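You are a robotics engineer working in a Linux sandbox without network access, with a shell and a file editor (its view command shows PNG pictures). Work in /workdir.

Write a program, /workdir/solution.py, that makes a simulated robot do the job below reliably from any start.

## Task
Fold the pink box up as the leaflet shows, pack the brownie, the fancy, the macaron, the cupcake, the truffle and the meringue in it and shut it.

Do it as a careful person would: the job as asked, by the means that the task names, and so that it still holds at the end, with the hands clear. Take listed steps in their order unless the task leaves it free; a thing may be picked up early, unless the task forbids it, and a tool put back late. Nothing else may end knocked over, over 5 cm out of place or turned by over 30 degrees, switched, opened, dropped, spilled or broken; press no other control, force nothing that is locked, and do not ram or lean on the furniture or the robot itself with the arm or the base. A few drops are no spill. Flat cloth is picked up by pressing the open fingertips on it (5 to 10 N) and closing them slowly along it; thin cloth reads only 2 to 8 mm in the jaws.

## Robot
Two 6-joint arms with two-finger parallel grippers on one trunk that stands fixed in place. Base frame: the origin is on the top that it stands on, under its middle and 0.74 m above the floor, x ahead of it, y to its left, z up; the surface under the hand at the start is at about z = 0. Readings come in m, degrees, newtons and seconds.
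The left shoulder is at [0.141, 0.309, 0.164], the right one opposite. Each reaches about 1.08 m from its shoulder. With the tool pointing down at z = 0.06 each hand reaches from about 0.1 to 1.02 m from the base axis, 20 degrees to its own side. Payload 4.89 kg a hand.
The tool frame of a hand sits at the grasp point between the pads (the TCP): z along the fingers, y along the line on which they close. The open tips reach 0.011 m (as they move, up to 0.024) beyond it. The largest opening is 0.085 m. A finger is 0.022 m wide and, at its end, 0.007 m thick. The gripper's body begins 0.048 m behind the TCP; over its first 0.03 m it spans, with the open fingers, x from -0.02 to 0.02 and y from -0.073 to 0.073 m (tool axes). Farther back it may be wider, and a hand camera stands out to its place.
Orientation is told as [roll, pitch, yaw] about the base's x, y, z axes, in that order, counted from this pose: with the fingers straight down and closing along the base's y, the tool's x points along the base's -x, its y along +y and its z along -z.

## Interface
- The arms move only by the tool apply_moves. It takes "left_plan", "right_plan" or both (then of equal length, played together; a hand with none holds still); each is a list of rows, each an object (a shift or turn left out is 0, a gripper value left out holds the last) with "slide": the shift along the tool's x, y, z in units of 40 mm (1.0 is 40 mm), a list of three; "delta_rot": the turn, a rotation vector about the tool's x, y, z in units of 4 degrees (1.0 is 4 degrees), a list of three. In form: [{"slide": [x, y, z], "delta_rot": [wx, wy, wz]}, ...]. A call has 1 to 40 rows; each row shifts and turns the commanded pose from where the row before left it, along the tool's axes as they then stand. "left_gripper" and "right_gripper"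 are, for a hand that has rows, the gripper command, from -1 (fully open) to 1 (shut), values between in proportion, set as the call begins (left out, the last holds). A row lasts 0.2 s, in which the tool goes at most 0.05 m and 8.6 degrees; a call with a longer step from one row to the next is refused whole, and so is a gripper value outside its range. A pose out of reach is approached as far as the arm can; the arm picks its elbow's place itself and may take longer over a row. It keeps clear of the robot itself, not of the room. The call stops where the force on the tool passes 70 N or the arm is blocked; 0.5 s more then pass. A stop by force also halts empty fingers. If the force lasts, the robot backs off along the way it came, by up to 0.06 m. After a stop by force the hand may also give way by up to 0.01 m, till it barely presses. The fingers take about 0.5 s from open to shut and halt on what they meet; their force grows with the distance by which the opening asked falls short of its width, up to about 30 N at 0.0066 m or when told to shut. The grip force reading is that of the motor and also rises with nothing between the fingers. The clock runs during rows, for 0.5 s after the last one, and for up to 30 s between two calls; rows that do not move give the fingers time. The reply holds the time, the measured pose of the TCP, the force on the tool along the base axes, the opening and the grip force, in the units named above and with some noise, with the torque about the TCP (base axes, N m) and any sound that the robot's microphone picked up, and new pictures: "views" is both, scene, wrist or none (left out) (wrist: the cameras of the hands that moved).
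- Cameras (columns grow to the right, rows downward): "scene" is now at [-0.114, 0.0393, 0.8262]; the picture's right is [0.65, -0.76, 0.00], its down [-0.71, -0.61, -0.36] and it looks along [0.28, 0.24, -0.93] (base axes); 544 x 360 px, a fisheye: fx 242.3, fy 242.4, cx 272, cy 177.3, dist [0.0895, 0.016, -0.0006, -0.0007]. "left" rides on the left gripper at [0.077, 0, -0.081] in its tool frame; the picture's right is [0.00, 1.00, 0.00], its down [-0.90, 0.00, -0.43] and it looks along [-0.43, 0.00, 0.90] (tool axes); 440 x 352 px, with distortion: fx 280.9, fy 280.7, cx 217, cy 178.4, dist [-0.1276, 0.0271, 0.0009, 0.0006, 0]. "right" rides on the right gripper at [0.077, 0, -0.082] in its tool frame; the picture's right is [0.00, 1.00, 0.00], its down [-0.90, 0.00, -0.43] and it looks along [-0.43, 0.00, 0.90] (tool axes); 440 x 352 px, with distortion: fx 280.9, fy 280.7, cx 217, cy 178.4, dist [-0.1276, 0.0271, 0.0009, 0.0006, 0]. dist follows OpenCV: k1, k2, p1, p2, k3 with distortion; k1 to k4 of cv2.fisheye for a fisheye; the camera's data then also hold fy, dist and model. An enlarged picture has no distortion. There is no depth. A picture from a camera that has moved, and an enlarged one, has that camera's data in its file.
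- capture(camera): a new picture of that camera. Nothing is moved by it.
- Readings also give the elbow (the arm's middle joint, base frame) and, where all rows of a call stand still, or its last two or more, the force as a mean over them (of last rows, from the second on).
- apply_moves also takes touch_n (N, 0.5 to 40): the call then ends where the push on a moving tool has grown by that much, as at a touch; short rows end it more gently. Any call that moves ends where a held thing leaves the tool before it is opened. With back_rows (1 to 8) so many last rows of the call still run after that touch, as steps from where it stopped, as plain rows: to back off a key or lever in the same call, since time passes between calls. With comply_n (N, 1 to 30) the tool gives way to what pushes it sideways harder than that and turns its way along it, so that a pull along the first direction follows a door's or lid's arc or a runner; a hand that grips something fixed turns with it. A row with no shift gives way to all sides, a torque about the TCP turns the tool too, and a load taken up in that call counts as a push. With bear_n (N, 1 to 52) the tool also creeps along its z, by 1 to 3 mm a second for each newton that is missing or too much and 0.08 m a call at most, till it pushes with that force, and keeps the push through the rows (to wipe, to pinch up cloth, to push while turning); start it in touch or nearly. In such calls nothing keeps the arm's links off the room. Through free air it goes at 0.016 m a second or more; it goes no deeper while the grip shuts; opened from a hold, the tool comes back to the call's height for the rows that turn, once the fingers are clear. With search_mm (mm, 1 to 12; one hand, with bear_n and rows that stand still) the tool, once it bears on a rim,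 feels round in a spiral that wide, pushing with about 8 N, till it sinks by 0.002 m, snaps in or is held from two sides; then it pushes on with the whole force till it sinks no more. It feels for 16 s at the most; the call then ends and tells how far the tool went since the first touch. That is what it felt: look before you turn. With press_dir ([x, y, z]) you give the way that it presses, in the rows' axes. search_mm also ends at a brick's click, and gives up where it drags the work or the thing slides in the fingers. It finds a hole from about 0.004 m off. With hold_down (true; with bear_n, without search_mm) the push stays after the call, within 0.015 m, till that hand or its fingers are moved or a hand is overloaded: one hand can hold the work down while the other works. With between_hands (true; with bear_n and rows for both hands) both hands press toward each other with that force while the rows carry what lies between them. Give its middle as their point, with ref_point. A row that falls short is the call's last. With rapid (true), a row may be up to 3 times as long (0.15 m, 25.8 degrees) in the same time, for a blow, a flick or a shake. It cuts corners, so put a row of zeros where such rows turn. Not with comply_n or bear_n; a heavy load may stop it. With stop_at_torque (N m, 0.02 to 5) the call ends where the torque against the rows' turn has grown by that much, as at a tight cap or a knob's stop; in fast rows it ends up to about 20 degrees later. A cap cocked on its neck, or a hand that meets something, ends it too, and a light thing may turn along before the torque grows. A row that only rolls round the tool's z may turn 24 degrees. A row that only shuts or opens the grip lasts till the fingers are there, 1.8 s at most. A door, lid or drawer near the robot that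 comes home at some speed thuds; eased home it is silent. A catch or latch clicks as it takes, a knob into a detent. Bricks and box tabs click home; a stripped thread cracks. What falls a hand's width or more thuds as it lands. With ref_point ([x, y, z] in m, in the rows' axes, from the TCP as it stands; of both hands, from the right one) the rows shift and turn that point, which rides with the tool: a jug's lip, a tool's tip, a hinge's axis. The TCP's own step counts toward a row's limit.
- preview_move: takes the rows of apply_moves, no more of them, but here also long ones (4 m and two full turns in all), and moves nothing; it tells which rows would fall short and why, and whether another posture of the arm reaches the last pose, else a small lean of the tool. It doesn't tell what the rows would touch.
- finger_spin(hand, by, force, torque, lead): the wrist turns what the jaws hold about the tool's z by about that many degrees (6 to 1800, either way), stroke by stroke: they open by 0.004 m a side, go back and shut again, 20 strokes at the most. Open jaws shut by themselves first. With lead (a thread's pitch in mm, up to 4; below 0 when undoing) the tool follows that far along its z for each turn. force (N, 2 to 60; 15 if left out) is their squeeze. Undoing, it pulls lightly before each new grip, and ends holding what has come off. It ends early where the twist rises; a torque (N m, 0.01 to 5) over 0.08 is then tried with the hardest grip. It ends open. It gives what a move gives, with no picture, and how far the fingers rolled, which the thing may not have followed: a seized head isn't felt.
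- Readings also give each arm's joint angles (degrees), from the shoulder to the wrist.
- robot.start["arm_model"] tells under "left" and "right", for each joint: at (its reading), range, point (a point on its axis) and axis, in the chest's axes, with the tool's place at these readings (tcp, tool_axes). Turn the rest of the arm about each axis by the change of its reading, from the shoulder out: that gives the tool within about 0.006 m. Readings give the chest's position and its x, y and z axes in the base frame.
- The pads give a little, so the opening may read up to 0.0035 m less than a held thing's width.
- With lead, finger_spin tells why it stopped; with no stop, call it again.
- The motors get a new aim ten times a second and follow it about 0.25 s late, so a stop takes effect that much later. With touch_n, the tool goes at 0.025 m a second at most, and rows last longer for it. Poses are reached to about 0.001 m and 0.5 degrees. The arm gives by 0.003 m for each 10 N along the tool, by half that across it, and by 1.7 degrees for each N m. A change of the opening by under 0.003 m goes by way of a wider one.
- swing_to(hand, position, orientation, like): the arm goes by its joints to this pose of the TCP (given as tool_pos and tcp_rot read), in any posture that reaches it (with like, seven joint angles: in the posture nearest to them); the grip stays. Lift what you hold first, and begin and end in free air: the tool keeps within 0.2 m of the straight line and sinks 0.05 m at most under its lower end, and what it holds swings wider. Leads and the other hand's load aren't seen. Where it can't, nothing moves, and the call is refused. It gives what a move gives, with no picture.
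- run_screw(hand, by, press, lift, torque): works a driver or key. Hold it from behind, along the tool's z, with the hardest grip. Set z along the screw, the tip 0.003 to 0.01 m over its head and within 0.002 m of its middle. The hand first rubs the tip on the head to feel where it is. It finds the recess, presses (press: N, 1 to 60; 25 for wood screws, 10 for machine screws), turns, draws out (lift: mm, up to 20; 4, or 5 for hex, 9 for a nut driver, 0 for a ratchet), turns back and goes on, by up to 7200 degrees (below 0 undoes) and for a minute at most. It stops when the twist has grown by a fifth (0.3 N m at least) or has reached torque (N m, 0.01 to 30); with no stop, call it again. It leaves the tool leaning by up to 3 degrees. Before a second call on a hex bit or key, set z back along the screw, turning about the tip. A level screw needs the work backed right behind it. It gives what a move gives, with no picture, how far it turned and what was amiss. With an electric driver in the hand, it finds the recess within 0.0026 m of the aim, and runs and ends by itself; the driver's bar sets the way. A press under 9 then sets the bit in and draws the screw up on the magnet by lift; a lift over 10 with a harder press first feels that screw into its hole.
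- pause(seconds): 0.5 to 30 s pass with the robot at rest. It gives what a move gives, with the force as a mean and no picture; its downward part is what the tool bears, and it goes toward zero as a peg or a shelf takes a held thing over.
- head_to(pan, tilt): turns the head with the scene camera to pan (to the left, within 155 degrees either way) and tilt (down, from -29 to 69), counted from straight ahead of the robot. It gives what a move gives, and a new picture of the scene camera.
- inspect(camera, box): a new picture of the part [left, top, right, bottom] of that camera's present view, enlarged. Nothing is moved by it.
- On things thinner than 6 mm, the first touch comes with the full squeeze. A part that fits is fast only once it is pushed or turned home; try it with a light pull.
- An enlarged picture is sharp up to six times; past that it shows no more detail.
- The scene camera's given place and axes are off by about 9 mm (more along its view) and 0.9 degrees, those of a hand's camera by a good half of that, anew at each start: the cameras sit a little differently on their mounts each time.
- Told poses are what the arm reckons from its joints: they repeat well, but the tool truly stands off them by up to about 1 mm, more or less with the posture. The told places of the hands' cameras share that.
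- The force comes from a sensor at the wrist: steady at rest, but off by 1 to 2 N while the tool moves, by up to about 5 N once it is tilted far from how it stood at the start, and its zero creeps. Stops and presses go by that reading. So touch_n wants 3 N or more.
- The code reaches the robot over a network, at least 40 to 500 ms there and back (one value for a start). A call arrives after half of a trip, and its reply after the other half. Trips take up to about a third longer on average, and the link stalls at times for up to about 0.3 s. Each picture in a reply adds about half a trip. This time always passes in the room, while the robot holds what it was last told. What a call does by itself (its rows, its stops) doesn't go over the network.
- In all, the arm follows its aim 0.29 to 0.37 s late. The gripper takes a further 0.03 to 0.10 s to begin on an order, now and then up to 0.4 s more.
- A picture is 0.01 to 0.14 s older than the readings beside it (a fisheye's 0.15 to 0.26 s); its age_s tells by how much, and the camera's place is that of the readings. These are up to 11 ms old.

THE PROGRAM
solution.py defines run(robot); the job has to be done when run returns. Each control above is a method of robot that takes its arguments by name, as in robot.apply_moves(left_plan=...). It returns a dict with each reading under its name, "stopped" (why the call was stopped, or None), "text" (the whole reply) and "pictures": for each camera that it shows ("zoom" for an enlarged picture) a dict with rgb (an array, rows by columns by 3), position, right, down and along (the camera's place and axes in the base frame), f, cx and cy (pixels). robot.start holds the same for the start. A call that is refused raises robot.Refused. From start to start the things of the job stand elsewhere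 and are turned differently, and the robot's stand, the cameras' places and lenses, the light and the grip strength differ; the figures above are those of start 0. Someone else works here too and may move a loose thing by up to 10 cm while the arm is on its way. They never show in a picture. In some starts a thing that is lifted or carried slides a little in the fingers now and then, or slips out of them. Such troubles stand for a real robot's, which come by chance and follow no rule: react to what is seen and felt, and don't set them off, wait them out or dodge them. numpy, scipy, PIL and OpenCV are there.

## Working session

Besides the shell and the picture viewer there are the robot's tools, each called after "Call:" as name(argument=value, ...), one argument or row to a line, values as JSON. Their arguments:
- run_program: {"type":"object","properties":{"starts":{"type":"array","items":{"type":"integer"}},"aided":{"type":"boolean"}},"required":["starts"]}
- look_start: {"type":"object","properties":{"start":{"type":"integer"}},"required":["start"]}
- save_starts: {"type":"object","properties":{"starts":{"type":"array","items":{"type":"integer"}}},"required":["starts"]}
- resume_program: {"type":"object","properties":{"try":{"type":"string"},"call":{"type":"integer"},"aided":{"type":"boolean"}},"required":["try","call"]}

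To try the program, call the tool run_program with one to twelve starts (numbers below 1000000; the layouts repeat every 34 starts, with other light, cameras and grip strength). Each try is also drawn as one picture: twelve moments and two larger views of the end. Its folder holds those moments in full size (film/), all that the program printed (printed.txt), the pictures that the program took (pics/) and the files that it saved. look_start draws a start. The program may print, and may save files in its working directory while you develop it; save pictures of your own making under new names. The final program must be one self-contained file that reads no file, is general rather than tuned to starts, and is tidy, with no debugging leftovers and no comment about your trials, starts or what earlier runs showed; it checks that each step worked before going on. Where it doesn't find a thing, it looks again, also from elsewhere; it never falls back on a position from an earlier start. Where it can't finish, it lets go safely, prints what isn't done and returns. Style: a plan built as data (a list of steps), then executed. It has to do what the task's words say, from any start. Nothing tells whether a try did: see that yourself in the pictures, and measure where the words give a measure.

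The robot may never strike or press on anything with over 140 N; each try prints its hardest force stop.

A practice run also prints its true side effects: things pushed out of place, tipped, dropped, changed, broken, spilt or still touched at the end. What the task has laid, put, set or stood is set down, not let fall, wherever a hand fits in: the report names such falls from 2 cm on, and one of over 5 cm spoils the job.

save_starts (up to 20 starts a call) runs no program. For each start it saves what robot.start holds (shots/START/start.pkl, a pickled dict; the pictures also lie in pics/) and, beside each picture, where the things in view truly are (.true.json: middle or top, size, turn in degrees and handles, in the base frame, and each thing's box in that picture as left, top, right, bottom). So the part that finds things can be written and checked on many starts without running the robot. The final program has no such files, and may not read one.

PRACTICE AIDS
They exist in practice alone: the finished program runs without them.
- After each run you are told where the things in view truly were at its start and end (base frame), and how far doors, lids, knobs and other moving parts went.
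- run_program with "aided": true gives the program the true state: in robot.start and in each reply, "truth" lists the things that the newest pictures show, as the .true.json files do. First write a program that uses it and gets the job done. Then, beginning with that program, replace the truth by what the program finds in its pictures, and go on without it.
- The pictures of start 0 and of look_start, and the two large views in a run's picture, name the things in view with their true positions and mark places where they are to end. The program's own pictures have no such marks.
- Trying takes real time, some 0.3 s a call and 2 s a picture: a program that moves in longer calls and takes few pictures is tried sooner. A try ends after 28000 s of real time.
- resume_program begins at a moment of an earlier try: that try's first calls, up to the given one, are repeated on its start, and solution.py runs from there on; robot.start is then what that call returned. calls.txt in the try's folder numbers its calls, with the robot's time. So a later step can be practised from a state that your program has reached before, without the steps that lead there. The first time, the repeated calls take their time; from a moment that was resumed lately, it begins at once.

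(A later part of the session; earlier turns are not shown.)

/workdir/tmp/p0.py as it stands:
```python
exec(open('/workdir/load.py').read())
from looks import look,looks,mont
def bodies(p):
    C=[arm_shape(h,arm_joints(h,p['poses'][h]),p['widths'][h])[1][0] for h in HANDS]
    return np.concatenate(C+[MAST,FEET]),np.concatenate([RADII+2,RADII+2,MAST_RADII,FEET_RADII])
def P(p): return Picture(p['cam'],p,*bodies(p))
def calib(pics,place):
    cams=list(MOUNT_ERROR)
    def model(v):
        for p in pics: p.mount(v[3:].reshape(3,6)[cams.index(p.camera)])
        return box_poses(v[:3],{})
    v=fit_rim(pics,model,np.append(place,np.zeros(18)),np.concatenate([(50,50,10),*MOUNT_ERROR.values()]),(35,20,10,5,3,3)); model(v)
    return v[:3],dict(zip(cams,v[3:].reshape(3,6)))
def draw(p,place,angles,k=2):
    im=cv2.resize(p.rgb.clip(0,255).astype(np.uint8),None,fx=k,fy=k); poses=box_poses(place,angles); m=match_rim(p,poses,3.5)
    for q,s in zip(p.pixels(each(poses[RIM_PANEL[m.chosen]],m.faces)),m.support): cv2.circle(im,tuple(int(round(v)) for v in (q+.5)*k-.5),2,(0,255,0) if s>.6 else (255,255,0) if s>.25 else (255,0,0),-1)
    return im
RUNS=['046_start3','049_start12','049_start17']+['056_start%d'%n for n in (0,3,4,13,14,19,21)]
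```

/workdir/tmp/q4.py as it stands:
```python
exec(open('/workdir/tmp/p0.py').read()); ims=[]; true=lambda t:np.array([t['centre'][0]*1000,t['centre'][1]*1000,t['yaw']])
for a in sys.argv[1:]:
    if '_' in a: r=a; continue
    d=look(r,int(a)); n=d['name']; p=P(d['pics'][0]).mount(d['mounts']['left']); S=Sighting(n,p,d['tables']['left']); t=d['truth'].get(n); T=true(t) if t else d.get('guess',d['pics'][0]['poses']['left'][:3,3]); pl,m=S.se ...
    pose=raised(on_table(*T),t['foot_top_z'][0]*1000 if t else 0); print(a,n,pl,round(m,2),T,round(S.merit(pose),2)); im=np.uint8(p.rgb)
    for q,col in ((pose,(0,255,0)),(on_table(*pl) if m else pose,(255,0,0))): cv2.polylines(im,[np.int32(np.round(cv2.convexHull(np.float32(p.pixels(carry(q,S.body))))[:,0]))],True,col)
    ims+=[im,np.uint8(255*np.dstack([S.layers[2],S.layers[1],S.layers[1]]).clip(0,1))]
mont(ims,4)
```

Call:
run_program(
  starts=[46,52,71,76,80,81,82,83,84,85,87,89],
  aided=true,
)

```text
start 46: the program ran to its end; ended at 1528 s after 1026 calls; force stops 0; side effects: none; picture: runs/075_start46/film.png
truly, at the start (base frame, m): pink box middle [0.053, -0.201, 0.001], turned 143.0 degrees; brownie middle [0.491, 0.07, 0.011], turned -133.0 degrees; pink box inside top [0.052, -0.202, 0.002], turned 143.0 degrees; fancy middle [0.054, 0.222, 0.012], turned -143.0 degrees; macaron middle [0.271, 0.167, 0.012], turned 96.0 degrees; cupcake middle [0.486, 0.461, 0.018], turned 132.0 degrees; truffle middle [0.375, 0.184, 0.013], turned 108.0 degrees; meringue middle [0.36, 0.376, 0.016], turned -93.0 degrees; leaflet middle [0.383, -0.267, 0.133], turned -96.0 degrees; pink box left front ear middle [0.218, -0.193, 0.001], turned to -0.0 degrees (shut 90.0, open 0.0); pink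 box inner wall middle [0.151, -0.072, 0.001], turned to -0.0 degrees (shut 90.0, open 0.0); pink box wall top middle [0.134, -0.094, 0.001], turned to -0.0 degrees (shut 90.0, open 0.0)
truly, at the end (base frame, m): plug middle [0.2, 0.39, 0.014], turned -168.0 degrees; pink box back wall middle [0.027, -0.193, 0.027], turned to 87.7 degrees (shut 90.0, open 0.0); pink box right back ear middle [0.031, -0.12, 0.027], turned to 89.5 degrees (shut 90.0, open 0.0); pink box lid middle [0.102, -0.194, 0.053], turned to 92.4 degrees (shut 90.0, open 0.0); pink box left lid wing middle [0.106, -0.29, 0.032], turned to 91.6 degrees (shut 90.0, open 0.0)
truly, parts that move: pink box left front ear turns from 90 (shut) to 0 (open) degrees: -0 at the start, -76.8 to 158.6 on the way, 90 at the end; pink box inner wall turns from 90 (shut) to 0 (open) degrees: -0 at the start, -0 to 97.3 on the way, 89.3 at the end; pink box wall top turns from 90 (shut) to 0 (open) degrees: -0 at the start, -0.2 to 101.9 on the way, 89.9 at the end; pink box right lid wing turns from 90 (shut) to 0 (open) degrees: 0 at the start, 0 to 162.3 on the way, 94.5 at the end; pink box right back ear turns from 90 (shut) to 0 (open) degrees: 0 at the start, -79.8 to 158.3 on the way, 89.5 at the end; pink box lid turns from 90 (shut) to 0 (open) degrees: 0 at the start, 0 to 92.4 on the way, 92.4 at the end; pink box lid flap turns from 90 (shut) to 0 (open) degrees: 0 at the start, 0 to 104.6 on the way, 87.5 at the end; pink box back wall turns from 90 (shut) to 0 (open) degrees: -0 at the start, -1.7 to 90.5 on the way, 87.7 at the end
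 #1 around [-2.  13.4 -0.1] 9 9 8 9 9 10
 #2 around [ 0.  -0.1 -0.5] 3 1 1 3 1 2
 #19 241s [-1.8 -0.9  0. ] q0.89 rfe0/-42
  !! ['stopped in row 4 (left hand): the held thing left the tool; the comman']
789 L6 o31.5 g1.3 F[0,0,0] B[ 145. -198. -98.] t0 rfe=90 rs=90 lf=51 llw=92 wt=89 fw=90 iw=90
 #79 holds cupcake False q0.96 slip12 z2 o36.9 g1.5
Could not move cupcake: the grip on the cupcake does not get firm.
 #80 around [ 1.4 -0.7  0.3] 2 1 1 3 1 2
 #81 845s [ 0.9 -0.7  0.3] q0.95 lf50/51 lbe89/91 llw92/92 rbe90/91 rlw94/95
The box is folded, packed and shut.
S 35.0 |br 1.4 1.3 |br 1.5 1.3 |cu 1.0 .7 |cu .9 .5 |cu .9 .9 |me .4 .4 .7 2.6 2.9 |me .1 1.4 1.2 |br .6 .8 |fa 1.0 1.0 |ma 1.9 2.1 |cu .6 .3 |tr 1.2 1.4 |me .9 .4 .1

start 52: the program ran to its end; ended at 1299 s after 1098 calls; force stops 0; side effects: none; picture: runs/075_start52/film.png
truly, at the start (base frame, m): pink box middle [0.092, -0.182, 0.001], turned -172.0 degrees; brownie middle [0.228, 0.225, 0.011], turned 176.0 degrees; pink box inside top [0.093, -0.183, 0.002], turned -172.0 degrees; fancy middle [0.067, 0.112, 0.012], turned 93.0 degrees; macaron middle [0.28, 0.151, 0.012], turned -132.0 degrees; cupcake middle [0.401, 0.09, 0.018], turned -172.0 degrees; truffle middle [0.423, 0.311, 0.013], turned 19.0 degrees; meringue middle [0.359, 0.429, 0.016], turned -18.0 degrees; leaflet middle [0.446, -0.232, 0.133], turned -83.0 degrees; pink box left front ear middle [0.203, -0.059, 0.001], turned to -0.0 degrees (shut 90.0, open 0.0); plug middle [0.25, 0.34, 0.014], turned -168.0 degrees; pink box left side middle [0.218, -0.164, 0.001], turned to 0.0 degrees (shut 90.0, open 0.0)
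truly, at the end (base frame, m): plug middle [0.25, 0.34, 0.014], turned -168.0 degrees; pink box back wall middle [0.029, -0.196, 0.027], turned to 87.7 degrees (shut 90.0, open 0.0); pink box right back ear middle [0.032, -0.123, 0.027], turned to 89.5 degrees (shut 90.0, open 0.0); pink box lid middle [0.104, -0.196, 0.053], turned to 92.4 degrees (shut 90.0, open 0.0); pink box left lid wing middle [0.109, -0.292, 0.032], turned to 93.6 degrees (shut 90.0, open 0.0)
truly, parts that move: pink box left front ear turns from 90 (shut) to 0 (open) degrees: -0 at the start, -79.9 to 157.9 on the way, 90.2 at the end; pink box left side turns from 90 (shut) to 0 (open) degrees: 0 at the start, 0 to 164.2 on the way, 90.1 at the end; pink box right side turns from 90 (shut) to 0 (open) degrees: 0 at the start, 0 to 163.8 on the way, 90.3 at the end; pink box right back ear turns from 90 (shut) to 0 (open) degrees: 0 at the start, -81.1 to 158.5 on the way, 89.5 at the end; pink box right front ear turns from 90 (shut) to 0 (open) degrees: -0 at the start, -79 to 157.6 on the way, 89.6 at the end; pink box right lid wing turns from 90 (shut) to 0 (open) degrees: 0 at the start, 0 to 163.6 on the way, 93.8 at the end; pink box wall top turns from 90 (shut) to 0 (open) degrees: -0 at the start, -0.6 to 102 on the way, 87.5 at the end; pink box front wall turns from 90 (shut) to 0 (open) degrees: -0 at the start, -2 to 90.5 on the way, 89.5 at the end
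 #1 around [-11.2  -9.2  -0.1] 11 10 13 12 12 nan
 #2 around [1.  1.3 0.2] 2 3 2 3 3 nan
 #20 217s [ 0.3  1.7 -0.3] q0.95 rfe96/92
 #42 378s [ 1.3  1.  -0.3] q0.94 fw42/0
 #83 holds cupcake False q0.89 slip16 z0 o35.5 g2.9
Could not move cupcake: the grip on the cupcake does not get firm.
 #84 around [2.2 0.6 0. ] 3 3 2 2 3 nan
  !! ['stopped in row 7 (left hand): the held thing left the tool; the comman']
932 L7 o31.5 g0.0 F[3,0,-1] R7 o0.0 g31.5 F[0,0,0] B[ 133. -191. -90.] t0 rs=90 rfe=90 rbe=91 wt=88 iw=92 fw=90 lfe=90
 #113 holds brownie False q0.00 slip2 z0 o31.5 g0.1
Could not pack the brownie: the brownie has slipped out of the fingers.
 #114 holds brownie False q0.00 slip-2 z0 o31.5 g0.1
 #115 around [2.  0.3 0.1] 2 3 2 3 3 3
 #116 945s [2.4 0.6 0.1] q0.96 lf49/51 lbe89/91 llw94/94 rbe90/91 rlw93/94
The box is folded, packed and shut.
S 35.5 .1 |br 1.6 1.5 |br 2.4 2.3 |cu 1.1 1.4 |cu 3.0 1.8 |cu .9 .6 |me .1 .1 .1 .7 1.0 .7 |me .0 .1 .1 .0 1.7 1.6 |br 2.1 2.1 |br 2.3 2.3 |fa 1.5 1.3 |ma 2.9 3.4 |cu 1.1 1.1 |tr 2.2 1.8 |me .1 .1 .0 .1 .0 1.3 1.6 .0

start 71: the program ran to its end; ended at 1655 s after 1046 calls; force stops 0; side effects: none; picture: runs/075_start71/film.png
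truly, at the start (base frame, m): pink box middle [0.152, -0.25, 0.001], turned 178.0 degrees; brownie middle [0.348, 0.095, 0.011], turned -62.0 degrees; pink box inside top [0.152, -0.251, 0.002], turned 178.0 degrees; fancy middle [0.019, 0.157, 0.012], turned -146.0 degrees; macaron middle [0.381, 0.004, 0.012], turned 34.0 degrees; cupcake middle [0.42, 0.401, 0.018], turned -161.0 degrees; meringue middle [0.462, 0.159, 0.016], turned -152.0 degrees; leaflet middle [0.443, -0.281, 0.133], turned -104.0 degrees; pink box left front ear middle [0.283, -0.149, 0.001], turned to -0.0 degrees (shut 90.0, open 0.0)
truly, at the end (base frame, m): plug middle [0.25, 0.34, 0.014], turned -168.0 degrees; pink box back wall middle [0.026, -0.197, 0.027], turned to 87.7 degrees (shut 90.0, open 0.0); pink box right back ear middle [0.029, -0.123, 0.027], turned to 89.5 degrees (shut 90.0, open 0.0); pink box lid middle [0.101, -0.196, 0.052], turned to 92.7 degrees (shut 90.0, open 0.0); pink box left lid wing middle [0.105, -0.293, 0.032], turned to 92.6 degrees (shut 90.0, open 0.0)
truly, parts that move: pink box left front ear turns from 90 (shut) to 0 (open) degrees: -0 at the start, -77.2 to 158.3 on the way, 90.2 at the end; pink box right side turns from 90 (shut) to 0 (open) degrees: 0 at the start, 0 to 163.8 on the way, 90.2 at the end; pink box right front ear turns from 90 (shut) to 0 (open) degrees: -0 at the start, -79.1 to 157.4 on the way, 89.6 at the end; pink box right back ear turns from 90 (shut) to 0 (open) degrees: 0 at the start, -81.1 to 158.4 on the way, 89.5 at the end; pink box inner wall turns from 90 (shut) to 0 (open) degrees: -0 at the start, -0 to 101 on the way, 88.7 at the end; pink box wall top turns from 90 (shut) to 0 (open) degrees: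 -0 at the start, -0.6 to 102 on the way, 90.5 at the end; pink box front wall turns from 90 (shut) to 0 (open) degrees: -0 at the start, -1.8 to 90.5 on the way, 89.5 at the end; pink box left side turns from 90 (shut) to 0 (open) degrees: 0 at the start, 0 to 163.2 on the way, 90.4 at the end
 #1 around [33.2 13.1  1.2] 26 21 27 19 14 26
 #2 around [-0.8  1.5 -0.4] 2 1 2 2 2 1
Could not move cupcake: the grip on the cupcake does not get firm.
 #85 around [1.5 0.4 0.1] 1 1 2 2 2 1
 #121 holds fancy True q1.04 slip8 z70 o39.1 g2.7
The box is folded, packed and shut.
S 35.5 |br 1.2 1.4 |br 1.6 1.6 |cu 1.5 1.0 |cu |cu 1.6 1.3 |me .1 .1 .0 .0 .1 1.4 2.0 |me 1.0 .9 |br 2.2 2.2 |fa .7 2.6 2.3 |ma 1.8 2.1 |cu .8 .6 |tr 1.4 1.1 |tr .7 1.4 1.7 |me .9 .6 .1

start 76: the program ran to its end; ended at 1289 s after 997 calls; force stops 0; side effects: none; picture: runs/075_start76/film.png
truly, at the start (base frame, m): pink box middle [0.054, -0.177, 0.001], turned 173.0 degrees; brownie middle [0.112, 0.189, 0.011], turned 94.0 degrees; pink box inside top [0.054, -0.178, 0.002], turned 173.0 degrees; fancy middle [0.416, 0.036, 0.012], turned 150.0 degrees; macaron middle [0.286, 0.035, 0.012], turned -124.0 degrees; cupcake middle [0.571, 0.273, 0.018], turned 173.0 degrees; truffle middle [0.48, 0.365, 0.013], turned 57.0 degrees; meringue middle [0.393, 0.193, 0.016], turned -8.0 degrees; leaflet middle [0.446, -0.24, 0.133], turned -79.0 degrees; plug middle [0.25, 0.34, 0.014], turned -168.0 degrees; pink box left front ear middle [0.192, -0.086, 0.001], turned to -0.0 degrees (shut 90.0, open 0.0)
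truly, at the end (base frame, m): plug middle [0.25, 0.34, 0.014], turned -168.0 degrees; pink box back wall middle [0.028, -0.196, 0.027], turned to 87.7 degrees (shut 90.0, open 0.0); pink box right back ear middle [0.031, -0.123, 0.027], turned to 89.5 degrees (shut 90.0, open 0.0); pink box lid middle [0.103, -0.196, 0.052], turned to 92.8 degrees (shut 90.0, open 0.0); pink box left lid wing middle [0.107, -0.292, 0.032], turned to 92.6 degrees (shut 90.0, open 0.0)
truly, parts that move: pink box left front ear turns from 90 (shut) to 0 (open) degrees: -0 at the start, -77.1 to 157.9 on the way, 90.1 at the end; pink box right back ear turns from 90 (shut) to 0 (open) degrees: 0 at the start, -80 to 158.3 on the way, 89.5 at the end; pink box right lid wing turns from 90 (shut) to 0 (open) degrees: 0 at the start, 0 to 159.1 on the way, 92.1 at the end; pink box right side turns from 90 (shut) to 0 (open) degrees: 0 at the start, 0 to 163.5 on the way, 90.1 at the end; pink box right front ear turns from 90 (shut) to 0 (open) degrees: -0 at the start, -78.1 to 157.8 on the way, 89.6 at the end; pink box back wall turns from 90 (shut) to 0 (open) degrees: -0 at the start, -0.7 to 90.5 on the way, 87.7 at the end; pink box lid turns from 90 (shut) to 0 (open) degrees: 0 at the start, 0 to 92.8 on the way, 92.8 at the end; pink box wall top turns from 90 (shut) to 0 (open) degrees: -0 at the start, -0.3 to 101.9 on the way, 90.1 at the end
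 #1 around [-10.7   1.   -0. ] 14 20 19 26 25 21
 #2 around [-1.4  1.5  0.1] 2 2 2 2 3 2
 #42 416s [-0.8  1.2 -0.3] q0.96 fw44/0
Could not pack the cupcake: the grip on the cupcake does not get firm.
 #126 around [-1.1 -1.3 -0.2] nan nan nan 3 3 3
The box is folded, packed and shut.
S 35.6 |br 2.7 2.3 |br 1.6 1.3 |cu 1.0 1.2 |cu .9 .5 |me .1 .0 1.2 1.2 |me .0 .8 .7 |br 1.6 1.3 |fa 1.3 1.4 |ma 2.0 1.6 |cu .4 |cu 1.5 1.0 |tr 1.2 1.6 |me .0 .1 .1 1.8 1.8 .1

start 80: the program ran to its end; ended at 1592 s after 1041 calls; force stops 0; side effects: none; picture: runs/075_start80/film.png
truly, at the start (base frame, m): pink box middle [0.053, -0.201, 0.001], turned 143.0 degrees; brownie middle [0.491, 0.07, 0.011], turned -133.0 degrees; pink box inside top [0.052, -0.202, 0.002], turned 143.0 degrees; fancy middle [0.054, 0.222, 0.012], turned -143.0 degrees; macaron middle [0.271, 0.167, 0.012], turned 96.0 degrees; cupcake middle [0.486, 0.461, 0.018], turned 132.0 degrees; truffle middle [0.375, 0.184, 0.013], turned 108.0 degrees; meringue middle [0.36, 0.376, 0.016], turned -93.0 degrees; leaflet middle [0.383, -0.267, 0.133], turned -96.0 degrees; pink box inner wall middle [0.151, -0.072, 0.001], turned to -0.0 degrees (shut 90.0, open 0.0); pink box wall top middle [0.134, -0.094, 0.001], turned to -0.0 degrees (shut 90.0, open 0.0); pink box left front ear middle [0.218, -0.193, 0.001], turned to -0.0 degrees (shut 90.0, open 0.0); pink box front wall middle [0.117, -0.117, 0.001], turned to -0.0 degrees (shut 90.0, open 0.0)
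truly, at the end (base frame, m): plug middle [0.2, 0.39, 0.014], turned -168.0 degrees; pink box back wall middle [0.026, -0.197, 0.027], turned to 87.7 degrees (shut 90.0, open 0.0); pink box right back ear middle [0.029, -0.124, 0.027], turned to 89.5 degrees (shut 90.0, open 0.0); pink box lid middle [0.101, -0.196, 0.053], turned to 92.5 degrees (shut 90.0, open 0.0); pink box left lid wing middle [0.106, -0.293, 0.032], turned to 92.5 degrees (shut 90.0, open 0.0)
truly, parts that move: pink box inner wall turns from 90 (shut) to 0 (open) degrees: -0 at the start, -0 to 99 on the way, 90 at the end; pink box wall top turns from 90 (shut) to 0 (open) degrees: -0 at the start, -0.6 to 100.1 on the way, 89.2 at the end; pink box left front ear turns from 90 (shut) to 0 (open) degrees: -0 at the start, -77 to 158.2 on the way, 90.1 at the end; pink box front wall turns from 90 (shut) to 0 (open) degrees: -0 at the start, -2.1 to 90.5 on the way, 89.5 at the end; pink box right lid wing turns from 90 (shut) to 0 (open) degrees: 0 at the start, 0 to 158.4 on the way, 92.1 at the end; pink box right back ear turns from 90 (shut) to 0 (open) degrees: 0 at the start, -78 to 157.9 on the way, 89.5 at the end; pink box lid turns from 90 (shut) to 0 (open) degrees: 0 at the start, 0 to 92.5 on the way, 92.5 at the end; pink box lid flap turns from 90 (shut) to 0 (open) degrees: 0 at the start, 0 to 101.3 on the way, 87.4 at the end
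 #1 around [ 2.9  5.6 -0.2] 10 7 7 10 9 9
 #2 around [-1.4  1.5 -0.5] 2 3 1 2 2 3
  !! ['stopped in row 8 (left hand): the held thing left the tool; the comman']
120 L9 o80.1 g0.0 F[0,0,0] B[ 81. -194. -3.] t0
Could not move cupcake: the grip on the cupcake does not get firm.
 #79 around [-0.8  0.1 -0.1] 1 3 1 3 2 3
Could not move cupcake: the grip on the cupcake does not get firm.
 #84 around [-0.9  0.1 -0.1] 1 3 1 4 2 3
 #85 904s [-0.9  0.  -0.1] q0.95 lf49/50 lbe89/91 llw93/93 rbe89/91 rlw92/92
The box is folded, packed and shut.
S 19.3 |br 1.5 2.1 |br 1.7 2.1 |cu .3 |cu .6 |cu .9 .3 |cu .6 .5 |me .5 .1 1.2 1.0 |me .6 .3 .5 1.2 1.2 |br 1.1 .9 |fa 1.4 2.0 |ma 1.8 1.8 |cu .5 .5 |tr .9 1.2 |me .2 1.1 1.0 .0

start 81: the program ran to its end; ended at 1300 s after 1045 calls; force stops 0; side effects: none; picture: runs/075_start81/film.png
truly, at the start (base frame, m): pink box middle [0.126, -0.188, 0.001], turned 175.0 degrees; brownie middle [0.107, 0.155, 0.011], turned 66.0 degrees; pink box inside top [0.126, -0.189, 0.002], turned 175.0 degrees; fancy middle [0.317, 0.209, 0.012], turned 62.0 degrees; macaron middle [0.28, -0.005, 0.012], turned 11.0 degrees; cupcake middle [0.541, 0.238, 0.018], turned -91.0 degrees; truffle middle [0.434, 0.228, 0.013], turned -178.0 degrees; meringue middle [0.221, 0.064, 0.016], turned 4.0 degrees; leaflet middle [0.471, -0.105, 0.133], turned -89.0 degrees; plug middle [0.25, 0.34, 0.014], turned -168.0 degrees; pink box left front ear middle [0.262, -0.094, 0.001], turned to -0.0 degrees (shut 90.0, open 0.0); pink box left side middle [0.252, -0.2, 0.001], turned to 0.0 degrees (shut 90.0, open 0.0)
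truly, at the end (base frame, m): plug middle [0.25, 0.34, 0.014], turned -168.0 degrees; pink box left back ear middle [0.033, -0.269, 0.027], turned to 89.5 degrees (shut 90.0, open 0.0); pink box back wall middle [0.029, -0.196, 0.027], turned to 87.7 degrees (shut 90.0, open 0.0); pink box right back ear middle [0.032, -0.123, 0.027], turned to 89.5 degrees (shut 90.0, open 0.0); pink box lid middle [0.104, -0.196, 0.053], turned to 92.6 degrees (shut 90.0, open 0.0); pink box left lid wing middle [0.108, -0.292, 0.032], turned to 92.2 degrees (shut 90.0, open 0.0)
truly, parts that move: pink box left front ear turns from 90 (shut) to 0 (open) degrees: -0 at the start, -77.2 to 157.7 on the way, 90.1 at the end; pink box left side turns from 90 (shut) to 0 (open) degrees: 0 at the start, 0 to 163.2 on the way, 90.2 at the end; pink box right back ear turns from 90 (shut) to 0 (open) degrees: 0 at the start, -80.3 to 158.8 on the way, 89.5 at the end; pink box right side turns from 90 (shut) to 0 (open) degrees: 0 at the start, 0 to 163.6 on the way, 90.4 at the end; pink box right lid wing turns from 90 (shut) to 0 (open) degrees: 0 at the start, 0 to 161.1 on the way, 93.4 at the end; pink box right front ear turns from 90 (shut) to 0 (open) degrees: -0 at the start, -78.3 to 157.4 on the way, 89.6 at the end; pink box wall top turns from 90 (shut) to 0 (open) degrees: -0 at the start, -0.7 to 100.8 on the way, 89 at the end; pink box inner wall turns from 90 (shut) to 0 (open) degrees: -0 at the start, -0 to 102.2 on the way, 90.2 at the end
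 #1 around [ 8.8  8.7 -1.7] 20 19 14 20 20 17
 #2 around [ 0.7  1.1 -0.5] 3 2 1 1 1 2
 #38 351s [ 1.4  0.8 -0. ] q0.93 lfe31/92
Could not fold the left front ear: the left front ear stands at 31 degrees.
 #39 around [ 1.4  0.8 -0. ] 3 2 1 1 1 2
 #40 364s [ 0.9  0.5 -0. ] q0.96 ls88/89 lfe92/92 lbe93/92 rs87/88 rfe92/91 rbe-44/-43
 #50 446s [ 1.2  1.  -0.2] q0.94 fw43/0
 #94 meringue z95 [ 0.8 -0.1  0. ] q0.51
 #95 meringue z60 [ 1.2 -0.1  0. ] q0.53
 #96 meringue z25 [nan nan nan] q0.45
Could not pack the cupcake: the grip on the cupcake does not get firm.
 #139 around [ 1.3 -1.2  0.1] 3 nan 2 1 1 1
The box is folded, packed and shut.
S 20.2 |ma 2.3 1.9 .1 |br 1.5 1.5 |br 1.0 .8 |cu 1.8 .6 |cu 1.5 1.1 |me .3 .2 1.7 1.7 |me .9 .8 |br 3.2 3.0 |fa 1.1 .5 |ma 2.0 2.3 |cu .4 |cu .8 .9 |tr .0 .8 .8 |me .1 .9 .7 .0

start 82: the program ran to its end; ended at 1288 s after 978 calls; force stops 0; side effects: none; picture: runs/075_start82/film.png
truly, at the start (base frame, m): pink box middle [0.166, -0.167, 0.001], turned -154.0 degrees; pink box inside top [0.167, -0.168, 0.002], turned -154.0 degrees; fancy middle [0.173, 0.207, 0.012], turned 169.0 degrees; macaron middle [0.282, 0.255, 0.012], turned 49.0 degrees; cupcake middle [0.504, 0.483, 0.018], turned 63.0 degrees; truffle middle [0.499, 0.313, 0.013], turned -87.0 degrees; meringue middle [0.416, 0.355, 0.016], turned 91.0 degrees; leaflet middle [0.467, -0.015, 0.133], turned -78.0 degrees; pink box left side middle [0.281, -0.111, 0.001], turned to 0.0 degrees (shut 90.0, open 0.0); pink box left front ear middle [0.234, -0.016, 0.001], turned to -0.0 degrees (shut 90.0, open 0.0); pink box left back ear middle [0.326, -0.206, 0.001], turned to 0.0 degrees (shut 90.0, open 0.0)
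truly, at the end (base frame, m): plug middle [0.25, 0.44, 0.014], turned -168.0 degrees; pink box left back ear middle [0.03, -0.269, 0.027], turned to 89.5 degrees (shut 90.0, open 0.0); pink box back wall middle [0.026, -0.196, 0.027], turned to 87.7 degrees (shut 90.0, open 0.0); pink box right back ear middle [0.03, -0.123, 0.027], turned to 89.5 degrees (shut 90.0, open 0.0); leaflet middle [0.467, -0.015, 0.133], turned -78.0 degrees; pink box lid middle [0.101, -0.196, 0.052], turned to 92.7 degrees (shut 90.0, open 0.0); pink box left lid wing middle [0.105, -0.292, 0.032], turned to 92.4 degrees (shut 90.0, open 0.0)
truly, parts that move: pink box left side turns from 90 (shut) to 0 (open) degrees: 0 at the start, 0 to 163.2 on the way, 90.2 at the end; pink box left front ear turns from 90 (shut) to 0 (open) degrees: -0 at the start, -77 to 158.4 on the way, 90 at the end; pink box left back ear turns from 90 (shut) to 0 (open) degrees: 0 at the start, -78.8 to 158.1 on the way, 89.5 at the end; pink box right front ear turns from 90 (shut) to 0 (open) degrees: -0 at the start, -77.5 to 157.9 on the way, 89.6 at the end; pink box right side turns from 90 (shut) to 0 (open) degrees: 0 at the start, 0 to 163.3 on the way, 90.3 at the end; pink box front wall turns from 90 (shut) to 0 (open) degrees: -0 at the start, -2.9 to 90.5 on the way, 89.5 at the end; pink box wall top turns from 90 (shut) to 0 (open) degrees: -0 at the start, -0.7 to 101.5 on the way, 89.6 at the end; pink box inner wall turns from 90 (shut) to 0 (open) degrees: -0 at the start, -0 to 97 on the way, 89.6 at the end
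 #1 around [ 12.9 -21.5  -0.6] 27 25 27 29 29 28
 #2 around [-1.4  0.9  0. ] 2 3 2 3 2 2
The box is folded, packed and shut.
S 16.5 |br 1.5 1.5 |br 1.0 1.0 |cu 1.1 1.1 |cu 1.1 1.2 |me .7 .2 1.5 1.1 |me .1 .2 .8 .9 |br 1.2 1.0 |fa 1.4 1.2 |ma 1.4 1.1 |cu 1.3 1.0 |tr .2 .9 .9 |me 1.0 .5 .1

start 83: the program ran to its end; ended at 1179 s after 997 calls; force stops 0; side effects: none; picture: runs/075_start83/film.png
truly, at the start (base frame, m): pink box middle [0.071, -0.24, 0.001], turned 153.0 degrees; brownie middle [0.475, 0.238, 0.011], turned -169.0 degrees; pink box inside top [0.07, -0.241, 0.002], turned 153.0 degrees; fancy middle [0.262, 0.043, 0.012], turned -6.0 degrees; macaron middle [0.503, 0.089, 0.012], turned -130.0 degrees; cupcake middle [0.393, 0.085, 0.018], turned -173.0 degrees; truffle middle [0.489, 0.313, 0.013], turned -67.0 degrees; meringue middle [0.38, 0.281, 0.016], turned 59.0 degrees; leaflet middle [0.479, -0.192, 0.133], turned -86.0 degrees; pink box left front ear middle [0.232, -0.202, 0.001], turned to -0.0 degrees (shut 90.0, open 0.0); pink box inner wall middle [0.144, -0.096, 0.001], turned to -0.0 degrees (shut 90.0, open 0.0); pink box wall top middle [0.132, -0.121, 0.001], turned to -0.0 degrees (shut 90.0, open 0.0); pink box left side middle [0.184, -0.298, 0.001], turned to 0.0 degrees (shut 90.0, open 0.0); pink box front wall middle [0.119, -0.146, 0.001], turned to -0.0 degrees (shut 90.0, open 0.0)
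truly, at the end (base frame, m): plug middle [0.25, 0.34, 0.014], turned -168.0 degrees; pink box back wall middle [0.029, -0.196, 0.027], turned to 87.7 degrees (shut 90.0, open 0.0); pink box right back ear middle [0.032, -0.123, 0.027], turned to 89.5 degrees (shut 90.0, open 0.0); pink box lid middle [0.104, -0.196, 0.053], turned to 92.6 degrees (shut 90.0, open 0.0); pink box left lid wing middle [0.107, -0.292, 0.032], turned to 93.1 degrees (shut 90.0, open 0.0)
truly, parts that move: pink box left front ear turns from 90 (shut) to 0 (open) degrees: -0 at the start, -77.6 to 158.3 on the way, 90.2 at the end; pink box inner wall turns from 90 (shut) to 0 (open) degrees: -0 at the start, -0 to 104.9 on the way, 90.9 at the end; pink box wall top turns from 90 (shut) to 0 (open) degrees: -0 at the start, -0.7 to 102 on the way, 88.3 at the end; pink box left side turns from 90 (shut) to 0 (open) degrees: 0 at the start, 0 to 163.4 on the way, 90.1 at the end; pink box front wall turns from 90 (shut) to 0 (open) degrees: -0 at the start, -2.1 to 90.5 on the way, 89.5 at the end; pink box right back ear turns from 90 (shut) to 0 (open) degrees: 0 at the start, -80.6 to 158.6 on the way, 89.5 at the end; pink box right lid wing turns from 90 (shut) to 0 (open) degrees: 0 at the start, 0 to 160.7 on the way, 93 at the end; pink box right side turns from 90 (shut) to 0 (open) degrees: 0 at the start, 0 to 163.7 on the way, 90.4 at the end
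 #1 around [-13.1  -3.8   0.2] 6 9 6 7 7 8
 #2 around [0.1 1.3 0. ] 4 2 2 3 4 4
 #44 386s [ 0.1  0.8 -0.3] q0.96 fw43/0
The box is folded, packed and shut.
S 35.4 |br 2.0 2.0 |br 1.9 1.6 |cu 2.2 1.4 |cu .6 .9 |me .1 .8 .7 |me .0 .1 .1 .2 .1 .0 1.9 1.9 |br 1.4 1.7 |fa 1.8 1.4 |ma 3.1 3.2 |cu 1.2 .8 |tr 1.6 1.3 |me .3 .2 1.6 2.0 .0

start 84: the program ran to its end; ended at 1396 s after 1023 calls; force stops 0; side effects: none; picture: runs/075_start84/film.png
truly, at the start (base frame, m): pink box middle [0.115, -0.203, 0.001], turned -179.0 degrees; brownie middle [0.006, 0.131, 0.011], turned -54.0 degrees; pink box inside top [0.115, -0.204, 0.002], turned -179.0 degrees; fancy middle [0.291, 0.131, 0.012], turned -135.0 degrees; macaron middle [0.092, 0.115, 0.012], turned -159.0 degrees; cupcake middle [0.411, 0.205, 0.018], turned -35.0 degrees; truffle middle [0.35, 0.31, 0.013], turned 168.0 degrees; meringue middle [0.369, 0.395, 0.016], turned 109.0 degrees; leaflet middle [0.49, -0.152, 0.133], turned -97.0 degrees; plug middle [0.25, 0.34, 0.014], turned -168.0 degrees; pink box left front ear middle [0.239, -0.094, 0.001], turned to -0.0 degrees (shut 90.0, open 0.0); pink box left side middle [0.242, -0.2, 0.001], turned to 0.0 degrees (shut 90.0, open 0.0)
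truly, at the end (base frame, m): plug middle [0.25, 0.34, 0.014], turned -168.0 degrees; pink box back wall middle [0.027, -0.196, 0.027], turned to 87.7 degrees (shut 90.0, open 0.0); pink box right back ear middle [0.03, -0.123, 0.027], turned to 89.5 degrees (shut 90.0, open 0.0); pink box lid middle [0.102, -0.196, 0.053], turned to 92.5 degrees (shut 90.0, open 0.0); pink box left lid wing middle [0.106, -0.292, 0.032], turned to 92.3 degrees (shut 90.0, open 0.0)
truly, parts that move: pink box left front ear turns from 90 (shut) to 0 (open) degrees: -0 at the start, -77.9 to 158.2 on the way, 90.1 at the end; pink box left side turns from 90 (shut) to 0 (open) degrees: 0 at the start, 0 to 163.5 on the way, 90.1 at the end; pink box right side turns from 90 (shut) to 0 (open) degrees: 0 at the start, 0 to 163.2 on the way, 90.3 at the end; pink box right back ear turns from 90 (shut) to 0 (open) degrees: 0 at the start, -78.8 to 158.2 on the way, 89.5 at the end; pink box right front ear turns from 90 (shut) to 0 (open) degrees: -0 at the start, -77.2 to 157.7 on the way, 89.6 at the end; pink box right lid wing turns from 90 (shut) to 0 (open) degrees: 0 at the start, 0 to 161.3 on the way, 93.7 at the end; pink box wall top turns from 90 (shut) to 0 (open) degrees: -0 at the start, -0.6 to 101.9 on the way, 90.5 at the end; pink box front wall turns from 90 (shut) to 0 (open) degrees: -0 at the start, -2.1 to 90.5 on the way, 89.5 at the end
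 #1 around [  9.6 -13.1   0.8] 11 13 12 13 12 11
 #2 around [0.3 1.  0.4] 3 1 1 2 2 2
 #42 436s [0.6 0.7 0.4] q0.96 fw43/0
Could not move brownie: the grip on the brownie does not get firm.
 #71 around [2.8 0.5 0.2] 3 1 1 2 2 2
 #95 holds meringue True q0.39 slip2 z59 o39.5 g1.1
 #96 meringue z101 [ 1.4 -0.2  0. ] q0.62
 #97 meringue z95 [1.4 0.1 0. ] q0.52
 #98 meringue z60 [nan nan nan] q0.45
The box is folded, packed and shut.
S 27.7 |br .9 1.1 |br .3 |br 1.7 1.3 |cu 1.0 1.4 |cu 1.7 1.2 |me .0 .1 .8 .6 |me .1 .1 .0 1.5 1.5 |br 1.0 1.3 |fa 1.5 1.7 |ma 2.8 2.9 |cu 1.5 1.0 |tr 1.4 1.0 |me .0 .0 .5 .0 2.0 1.8 .0

start 85: the simulator could not run this start; take another

start 87: the program ran to its end; ended at 1358 s after 1085 calls; force stops 0; side effects: none; picture: runs/075_start87/film.png
truly, at the start (base frame, m): pink box middle [0.073, -0.235, 0.001], turned -154.0 degrees; brownie middle [0.272, 0.103, 0.011], turned -54.0 degrees; pink box inside top [0.073, -0.236, 0.002], turned -154.0 degrees; fancy middle [0.051, 0.225, 0.012], turned -180.0 degrees; macaron middle [0.099, 0.142, 0.012], turned -76.0 degrees; cupcake middle [0.214, 0.18, 0.018], turned 18.0 degrees; truffle middle [0.497, 0.503, 0.013], turned 118.0 degrees; meringue middle [0.413, 0.346, 0.016], turned 14.0 degrees; leaflet middle [0.426, -0.245, 0.133], turned -84.0 degrees
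truly, at the end (base frame, m): plug middle [0.2, 0.39, 0.014], turned -168.0 degrees; pink box back wall middle [0.026, -0.194, 0.027], turned to 87.7 degrees (shut 90.0, open 0.0); pink box right back ear middle [0.03, -0.121, 0.027], turned to 89.5 degrees (shut 90.0, open 0.0); pink box lid middle [0.101, -0.194, 0.053], turned to 92.6 degrees (shut 90.0, open 0.0); pink box left lid wing middle [0.105, -0.291, 0.032], turned to 92.8 degrees (shut 90.0, open 0.0); pink box left side middle [0.107, -0.295, 0.027], turned to 90.4 degrees (shut 90.0, open 0.0)
truly, parts that move: pink box right front ear turns from 90 (shut) to 0 (open) degrees: -0 at the start, -78.6 to 158.1 on the way, 89.6 at the end; pink box right side turns from 90 (shut) to 0 (open) degrees: 0 at the start, 0 to 163.7 on the way, 90.4 at the end; pink box wall top turns from 90 (shut) to 0 (open) degrees: -0 at the start, -0.7 to 102.1 on the way, 90.2 at the end; pink box front wall turns from 90 (shut) to 0 (open) degrees: -0 at the start, -1.2 to 90.5 on the way, 89.5 at the end; pink box inner wall turns from 90 (shut) to 0 (open) degrees: -0 at the start, -0 to 96.2 on the way, 89 at the end; pink box right back ear turns from 90 (shut) to 0 (open) degrees: 0 at the start, -80.6 to 158.5 on the way, 89.5 at the end; pink box left front ear turns from 90 (shut) to 0 (open) degrees: -0 at the start, -79 to 158.4 on the way, 90.6 at the end; pink box left side turns from 90 (shut) to 0 (open) degrees: 0 at the start, 0 to 163.8 on the way, 90.4 at the end
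 #1 around [-13.3   0.8   0.1] 15 13 13 15 23 18
 #2 around [-0.4  0.3  0.2] 1 1 1 0 2 2
 #8 125s [ 0.   0.3 -0.5] q0.95 ls0/-0
Could not fold the left side: the left side stands at 0 degrees.
 #9 around [ 0.   0.3 -0.5] 1 1 1 0 2 2
 #10 138s [ 0.3  0.2 -0.5] q0.98 ls-0/-0
 #48 453s [ 0.7 -0.1 -0.4] q0.94 fw44/0
Could not pack the cupcake: the grip on the cupcake does not get firm.
 #132 around [ 0.3 -2.3  0.2] nan nan nan 1 2 1
The box is folded, packed and shut.
S 26.4 |br 1.5 1.3 |br 2.0 1.9 |cu 1.1 .6 |cu 1.3 .8 |me .1 .1 .1 .9 .4 |me .1 .1 .0 .0 .0 .0 1.0 .9 |br 1.1 .9 |fa 2.5 2.3 |ma 2.1 2.0 |cu .2 |cu 1.5 1.4 |tr .6 .6 1.6 1.8 |me .2 .0 .1 .1 .0 .9 1.2 .1

start 89: the program ran to its end; ended at 980 s after 699 calls; force stops 1, the hardest at 70 N; side effects: none; picture: runs/075_start89/film.png
truly, at the start (base frame, m): pink box middle [-0.002, -0.228, 0.001], turned -174.0 degrees; brownie middle [0.45, 0.124, 0.011], turned 27.0 degrees; pink box inside top [-0.002, -0.229, 0.002], turned -174.0 degrees; fancy middle [0.04, 0.242, 0.012], turned 103.0 degrees; macaron middle [0.142, 0.049, 0.012], turned -10.0 degrees; cupcake middle [0.356, 0.277, 0.018], turned -115.0 degrees; truffle middle [0.342, 0.37, 0.013], turned -51.0 degrees; meringue middle [0.416, 0.349, 0.016], turned -134.0 degrees; leaflet middle [0.463, -0.289, 0.133], turned -80.0 degrees
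truly, at the end (base frame, m): pink box middle [0.109, -0.178, 0.001], turned 145.0 degrees; pink box inside top [0.108, -0.179, 0.002], turned 145.0 degrees; fancy middle [0.04, 0.242, 0.012], turned 103.0 degrees; macaron middle [0.139, 0.121, 0.012], turned -11.0 degrees; cupcake middle [0.356, 0.277, 0.018], turned -115.0 degrees; truffle middle [0.342, 0.37, 0.013], turned -51.0 degrees; pink box wall top middle [0.154, -0.115, 0.053], turned to 91.4 degrees (shut 90.0, open 0.0); pink box inner wall middle [0.152, -0.117, 0.027], turned to 87.8 degrees (shut 90.0, open 0.0); pink box front wall middle [0.155, -0.113, 0.027], turned to 89.5 degrees (shut 90.0, open 0.0); pink box right side middle [0.027, -0.12, 0.027], turned to 90.7 degrees (shut 90.0, open 0.0); pink box left side middle [0.191, -0.236, 0.027], turned to 90.1 degrees (shut 90.0, open 0.0); pink box right back ear middle [0.005, -0.199, 0.026], turned to 91.0 degrees (shut 90.0, open 0.0); pink box left back ear middle [0.124, -0.283, 0.027], turned to 91.0 degrees (shut 90.0, open 0.0); pink box back wall middle [0.048, -0.264, 0.001], turned to -0.0 degrees (shut 90.0, open 0.0); pink box lid middle [-0.011, -0.348, 0.001], turned to 0.0 degrees (shut 90.0, open 0.0); pink box right lid wing middle [-0.109, -0.283, 0.001], turned to 0.3 degrees (shut 90.0, open 0.0)
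truly, parts that move: pink box right side turns from 90 (shut) to 0 (open) degrees: 0 at the start, 0 to 163.4 on the way, 90.7 at the end; pink box right back ear turns from 90 (shut) to 0 (open) degrees: 0 at the start, -79.7 to 158.4 on the way, 91 at the end; pink box right front ear turns from 90 (shut) to 0 (open) degrees: -0 at the start, -77.8 to 157.6 on the way, 89.6 at the end; pink box right lid wing turns from 90 (shut) to 0 (open) degrees: 0 at the start, 0 to 0.3 on the way, 0.3 at the end; pink box back wall turns from 90 (shut) to 0 (open) degrees: -0 at the start, -0.5 to 0.3 on the way, -0 at the end; pink box front wall turns from 90 (shut) to 0 (open) degrees: -0 at the start, -1.7 to 90.5 on the way, 89.5 at the end; pink box wall top turns from 90 (shut) to 0 (open) degrees: -0 at the start, -0.6 to 102 on the way, 91.4 at the end; pink box inner wall turns from 90 (shut) to 0 (open) degrees: -0 at the start, -0 to 105.2 on the way, 87.8 at the end
 #1 around [ 1.1 -6.   0.6] 2 4 4 3 4 3
 #2 around [-0.6  1.3 -0.2] 2 3 1 1 1 3
 #50 442s [ 0.6  0.2 -0.1] q0.96 fw43/0
  !! ['heard: click, click', 'stops so far: 1, the hardest at 70 N', 'stopped in row 1 (left hand): the force on the tool passed its limit a']
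476 L1 o0.0 g0.1 F[0,1,0] B[ 100. -196. -35.] t0 wt=93 fw=90 iw=87 rfe=90 lfe=90 rs=90 ls=90 rbe=91
Could not raise and lock the front wall: a move was cut short: stopped in row 1 (left hand): the force on the tool passed its limit at 70 N (the readings are from after the stop); the commanded pose is now the measured one.
 #51 around [ 7.6 14.2 -0.1] 2 3 0 1 1 3
 #52 485s [-0.1  0.8 -0.5] q0.98 fw90/90 ls90/90 lfe-84/90 lbe92/91 rs90/90 rfe70/90 rbe91/91
Could not raise and lock the front wall: the tabs did not click home.
 #59 around [-0.9 -1.1 -0.1] 3 3 0 1 1 3
 #60 622s [-0.1  0.2 -0.2] q0.97 fw90/90 ls90/90 lfe85/90 lbe91/91 rs90/91 rfe75/90 rbe92/91
Could not raise and lock the front wall: the tabs did not click home.
 #63 around [-0.2  0.3 -0.3] 2 3 0 1 1 3
 #64 744s [ 0.3  1.2 -0.4] q0.97 fw90/90 ls90/90 lfe85/90 lbe91/91 rs90/91 rfe85/90 rbe91/91
Could not raise and lock the front wall: the tabs did not click home.
 #67 around [-0.5  1.1 -0.4] 2 3 0 1 1 3
 #68 866s [-0.1  1.1 -0.4] q0.97 fw90/90 ls90/90 lfe85/90 lbe91/91 rs90/91 rfe70/90 rbe91/91
Could not raise and lock the front wall: the tabs did not click home.
Not done: raise and lock the front wall; fold the left lid wing; fold the right lid wing; fold the lid flap; move brownie; move brownie; move cupcake; move cupcake; move meringue; move meringue; pack the brownie; pack the fancy; pack the macaron; pack the cupcake; pack the truffle; pack the meringue; shut the lid; take the hands away
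S 30.8 |ma .7 2.1 2.2 .0 .0 .0 .1 .1 .0 .1 .1 .0 .1 .1 .0 .0 .1 .1 .0 .0 .0
```

```bash
cd /workdir && export OMP_NUM_THREADS=1; cat src/c_paths.py; awk '$2>455 && $2<480' runs/075_start89/calls.txt | tr '\n' ';' | sed 's/ s apply_moves//g'; python3 tmp/q4.py 075_start81 94 96 075_start84 97 98
```

```text
# ---------------------------------------------------------------- fingertip paths, in the box frame

CREEP_TIME = 4.5  # a crease that is kept bent this long springs back less
SPRING_BACK = 66


def crease_plane(name, along, axes):
    """A panel's length, and the pose that has the fingertip's near face s beyond its crease, z up."""
    panel = PANELS[name]
    out = np.array([*panel.outward, 0.0])
    length = (np.subtract(panel.outline, panel.crease) @ panel.outward).max()
    origin = np.array([*panel.crease, 0]) + np.abs(np.cross(UP, out)) * along
    origin = origin + out * tip_extent(axes, out) + UP * tip_extent(axes, UP)
    return length, lambda s, z: tip_pose(origin + out * s + UP * z, axes)


def lift_strokes(name, along, axes):
    """Rubs a flat panel's edge up off the table, then goes under it again and takes it to 55 degrees."""
    length, at = crease_plane(name, along, axes)
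    r = length - 6
    first = [(at(length + 5, z), pace) for z, pace in ((75, FAST), (12, 32), (3, 4.5), (-1.2, 1.1), (-1.2, 1))]
    first += [(at(r, -1.2), 1), (at(r, -1.2), SLOW)]
    first += [(at(r * cos(a), r * sin(a)), SLOW) for a in range(5, 46, 5)]
    first += [(at(length + 6, 30), SLOW), (at(length + 6, 9), SLOW), (at(length + 6, 1.5), 4)]
    second = [(at(r, 1.5), 4.5)] + [(at(r * cos(a), r * sin(a) - min(a / 3, 6)), SLOW) for a in range(10, 56, 9)]
    return [first, second]


def fold_strokes(name, along, bend):
    """Lifts a flat panel and bends it over so far that it springs back to about upright."""
    axes = hand_axes(0)
    length, at = crease_plane(name, along, axes)
    first, second = lift_strokes(name, along, axes)
    for a, r in np.linspace((72, 0.68 * length), (bend, 0.85 * length), 8):
        second.append((at(r * cos(a) + CARD / 2 * sin(a), r * sin(a) + CARD / 2 * (1 - cos(a))), SLOW))
    return [first, second, [(at(-25, 0.8 * length), 16), (at(-5, length + 25), 24)]]


def ear_grasp(name, yaw, angle):
    """The pose that pinches an ear from above, with the ear turned in by an angle."""
    panel = PANELS[name]
    side, end = np.sign(panel.crease[0]), panel.outward[1]
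    angles = {panel.parent: 90}
    upright = panel_poses(angles)[name]
    pinch = tip_pose(carry(upright, (side * 139, end * 125, 0)), hand_axes(yaw))
    return panel_poses({**angles, name: angle})[name] @ np.linalg.inv(upright) @ pinch


def ear_strokes(name, yaw, start, bend):
    """Goes down astride an ear, twists it in about its crease, and eases it back."""
    def twist(a, b):
        return [(ear_grasp(name, yaw, angle), 20) for angle in np.linspace(a, b, int(abs(b - a) / 8.3) + 2)]

    over, back = twist(start, bend), twist(bend, bend - SPRING_BACK)
    return [[(raised(over[0][0], 40), FAST), over[0]], over, back, [back[-1]] * 2 + [(raised(back[-1][0], 50), 25)]]


def front_strokes():
    """Lifts the inner wall's edge, then stands it and the front wall up as one."""
    def at(s, z, lean):
        return hook_pose("front wall", 0, s, z, lean, 180)

    first, second = lift_strokes("inner wall", 0, hand_axes(270))
    arc = [(at(100 * cos(a), 100 * sin(a) - min(a / 6, 12), np.interp(a, (60, 108), (0, 20))), SLOW)
           for a in range(6, 109, 6)]
    return [first, second[:1] + arc, [(at(10, 100, 12), 20), (at(50, 125, 4), FAST)]]


ROLL_WIDTHS = 32, 20


def roll_strokes(crest):
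    """One open finger rolls the inner wall over, close to its creases; the other backs the front wall."""
    def at(s, z, lean, width=ROLL_WIDTHS[0]):
        to_middle = width / 2 * np.array([0, -cos(lean), sin(lean)])
        return tip_pose((0, PANELS["front wall"].crease[1] + s, z) + to_middle, hand_axes(0, lean, 90), width)

    over = [(at(s, min(z, crest), 28), 14) for s, z in ((85, 45), (50, 66), (25, 76), (8, 72), (4, 60))]
    down = [(at(s, min(z, crest), lean, ROLL_WIDTHS[1]), 5) for s, z, lean in
            ((4, 55, 28), (4, 49, 28), (2, 44, 28), (1, 41, 20), (1, 35, 10), (1, 27, 0), (1, 12, 0))]
    return [[(at(125, 110, 28), FAST), (at(130, 32, 28), 32)] + over, down]


def wall_grasp(along, z, yaw=0, lean=0):
    """Shut fingertips at the rolled front wall."""
    return tip_pose((along, 77, z), hand_axes(yaw, lean, 90))


def hook_pose(name, along, s, z, lean, yaw=0, width=0):
    """The fingertips' leading corner s beyond a crease and z up, the wrist leaning outward."""
    panel = PANELS[name]
    out = np.array([*panel.outward, 0.0])
    toward = atan2(out[1], out[0])
    corner = np.array([*panel.crease, 0]) + np.abs(np.cross(UP, out)) * along + out * s + UP * z
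    middle = corner + FINGERTIPS[0] * (out * cos(lean) - UP * sin(lean))
    return tip_pose(middle, hand_axes(toward + yaw, lean, toward), width)


def hook_strokes(name, along, bend):
    """Goes under a panel that stands out over the table's edge and bends it over."""
    def at(s, z, lean=16):
        return hook_pose(name, along, s, z, lean)

    over = [(at(34 * cos(a) + CARD / 2 * sin(a), 34 * sin(a) + CARD / 2 * (1 - cos(a)),
                np.interp(a, (40, 130), (16, 0))), SLOW) for a in np.linspace(0, bend, 12)]
    return [[(at(54, 75), FAST), (at(54, 12), 32), (at(54, -24), 6)], [(at(37, -24), 6)] + over,
            [(at(44 * cos(bend - 35), 44 * sin(bend - 35), 0), 16), (at(75 * cos(bend - 66), 75, 0), 24)]]


def at_back(s, z, width=0):
    return hook_pose("back wall", 0, s, z, 22, 0, width)


def at_front(y, z, lean=12):
    return hook_pose("front wall", -20, y - PANELS["front wall"].crease[1], z, lean, 180)


def over_hinge(first, last):
    """Pushes the lid down from one slope to another."""
    return [(at_back(-96 * cos(slope), 53.6 + 96 * sin(slope)), 12)
            for slope in np.linspace(first, last, int(abs(first - last) / 7) + 2)]


def lid_stroke():
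    """Swings the lid up from below, and over till its wings are between the sides."""
    return ([(at_back(246, 75), FAST), (at_back(246, -25), 25), (at_back(193, -25), 12)]
            + [(at_back(r * cos(a), r * sin(a)), 28) for a, r in np.linspace((0, 190), (90, 150), 10)]
            + over_hinge(83, 41))


def tuck_strokes():
    """Hand, stroke and opening: the right hand backs the box, the left one steers the flap in."""
    wide = 70
    return [
        ("right", over_hinge(41, 21), 0),
        ("left", [(at_front(76, 108, 18), 12)], 0),
        ("right", over_hinge(21, 34) + [(at_back(20, 85), 25)], 0),
        ("right", [(at_back(20, 85, wide), 12)] * 2 + [(at_back(20, 42, wide), 22), (at_back(0, 42, wide), 5)], wide),
        ("left", [(at_front(y, z), 5) for y, z in ((83, 99), (74, 90), (64, 82), (64, 82), (65, 70), (66, 58.5))], 0),
        ("left", [(at_front(84, 62), 7), (at_front(84, 102), 25), (at_front(45, 102), 25),
                  (at_front(45, 80, 4), 12), (at_front(45, 52.5, 0), 5)], 0),
    ]


361 455.1 s preview_move;362 458.4;363 462.3;364 464.0;365 465.8;366 467.4;367 469.0;368 470.1 s pause;369 471.1 s pause;370 472.2 s pause;371 473.6;372 475.3;373 476.4;374 477.7;375 478.6;376 479.1 s preview_move;94 meringue [221.8  63.9   0. ] 0.51 [221.  64.   4.] 0.5
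96 meringue [222.   64.6   0. ] 0.45 [221.  64.   4.] 0.41
97 meringue [280.4 239.1   0. ] 0.52 [279. 239. 109.] 0.44
98 meringue [280.4 239.1   0. ] 0.45 [279. 239. 109.] 0.37
```

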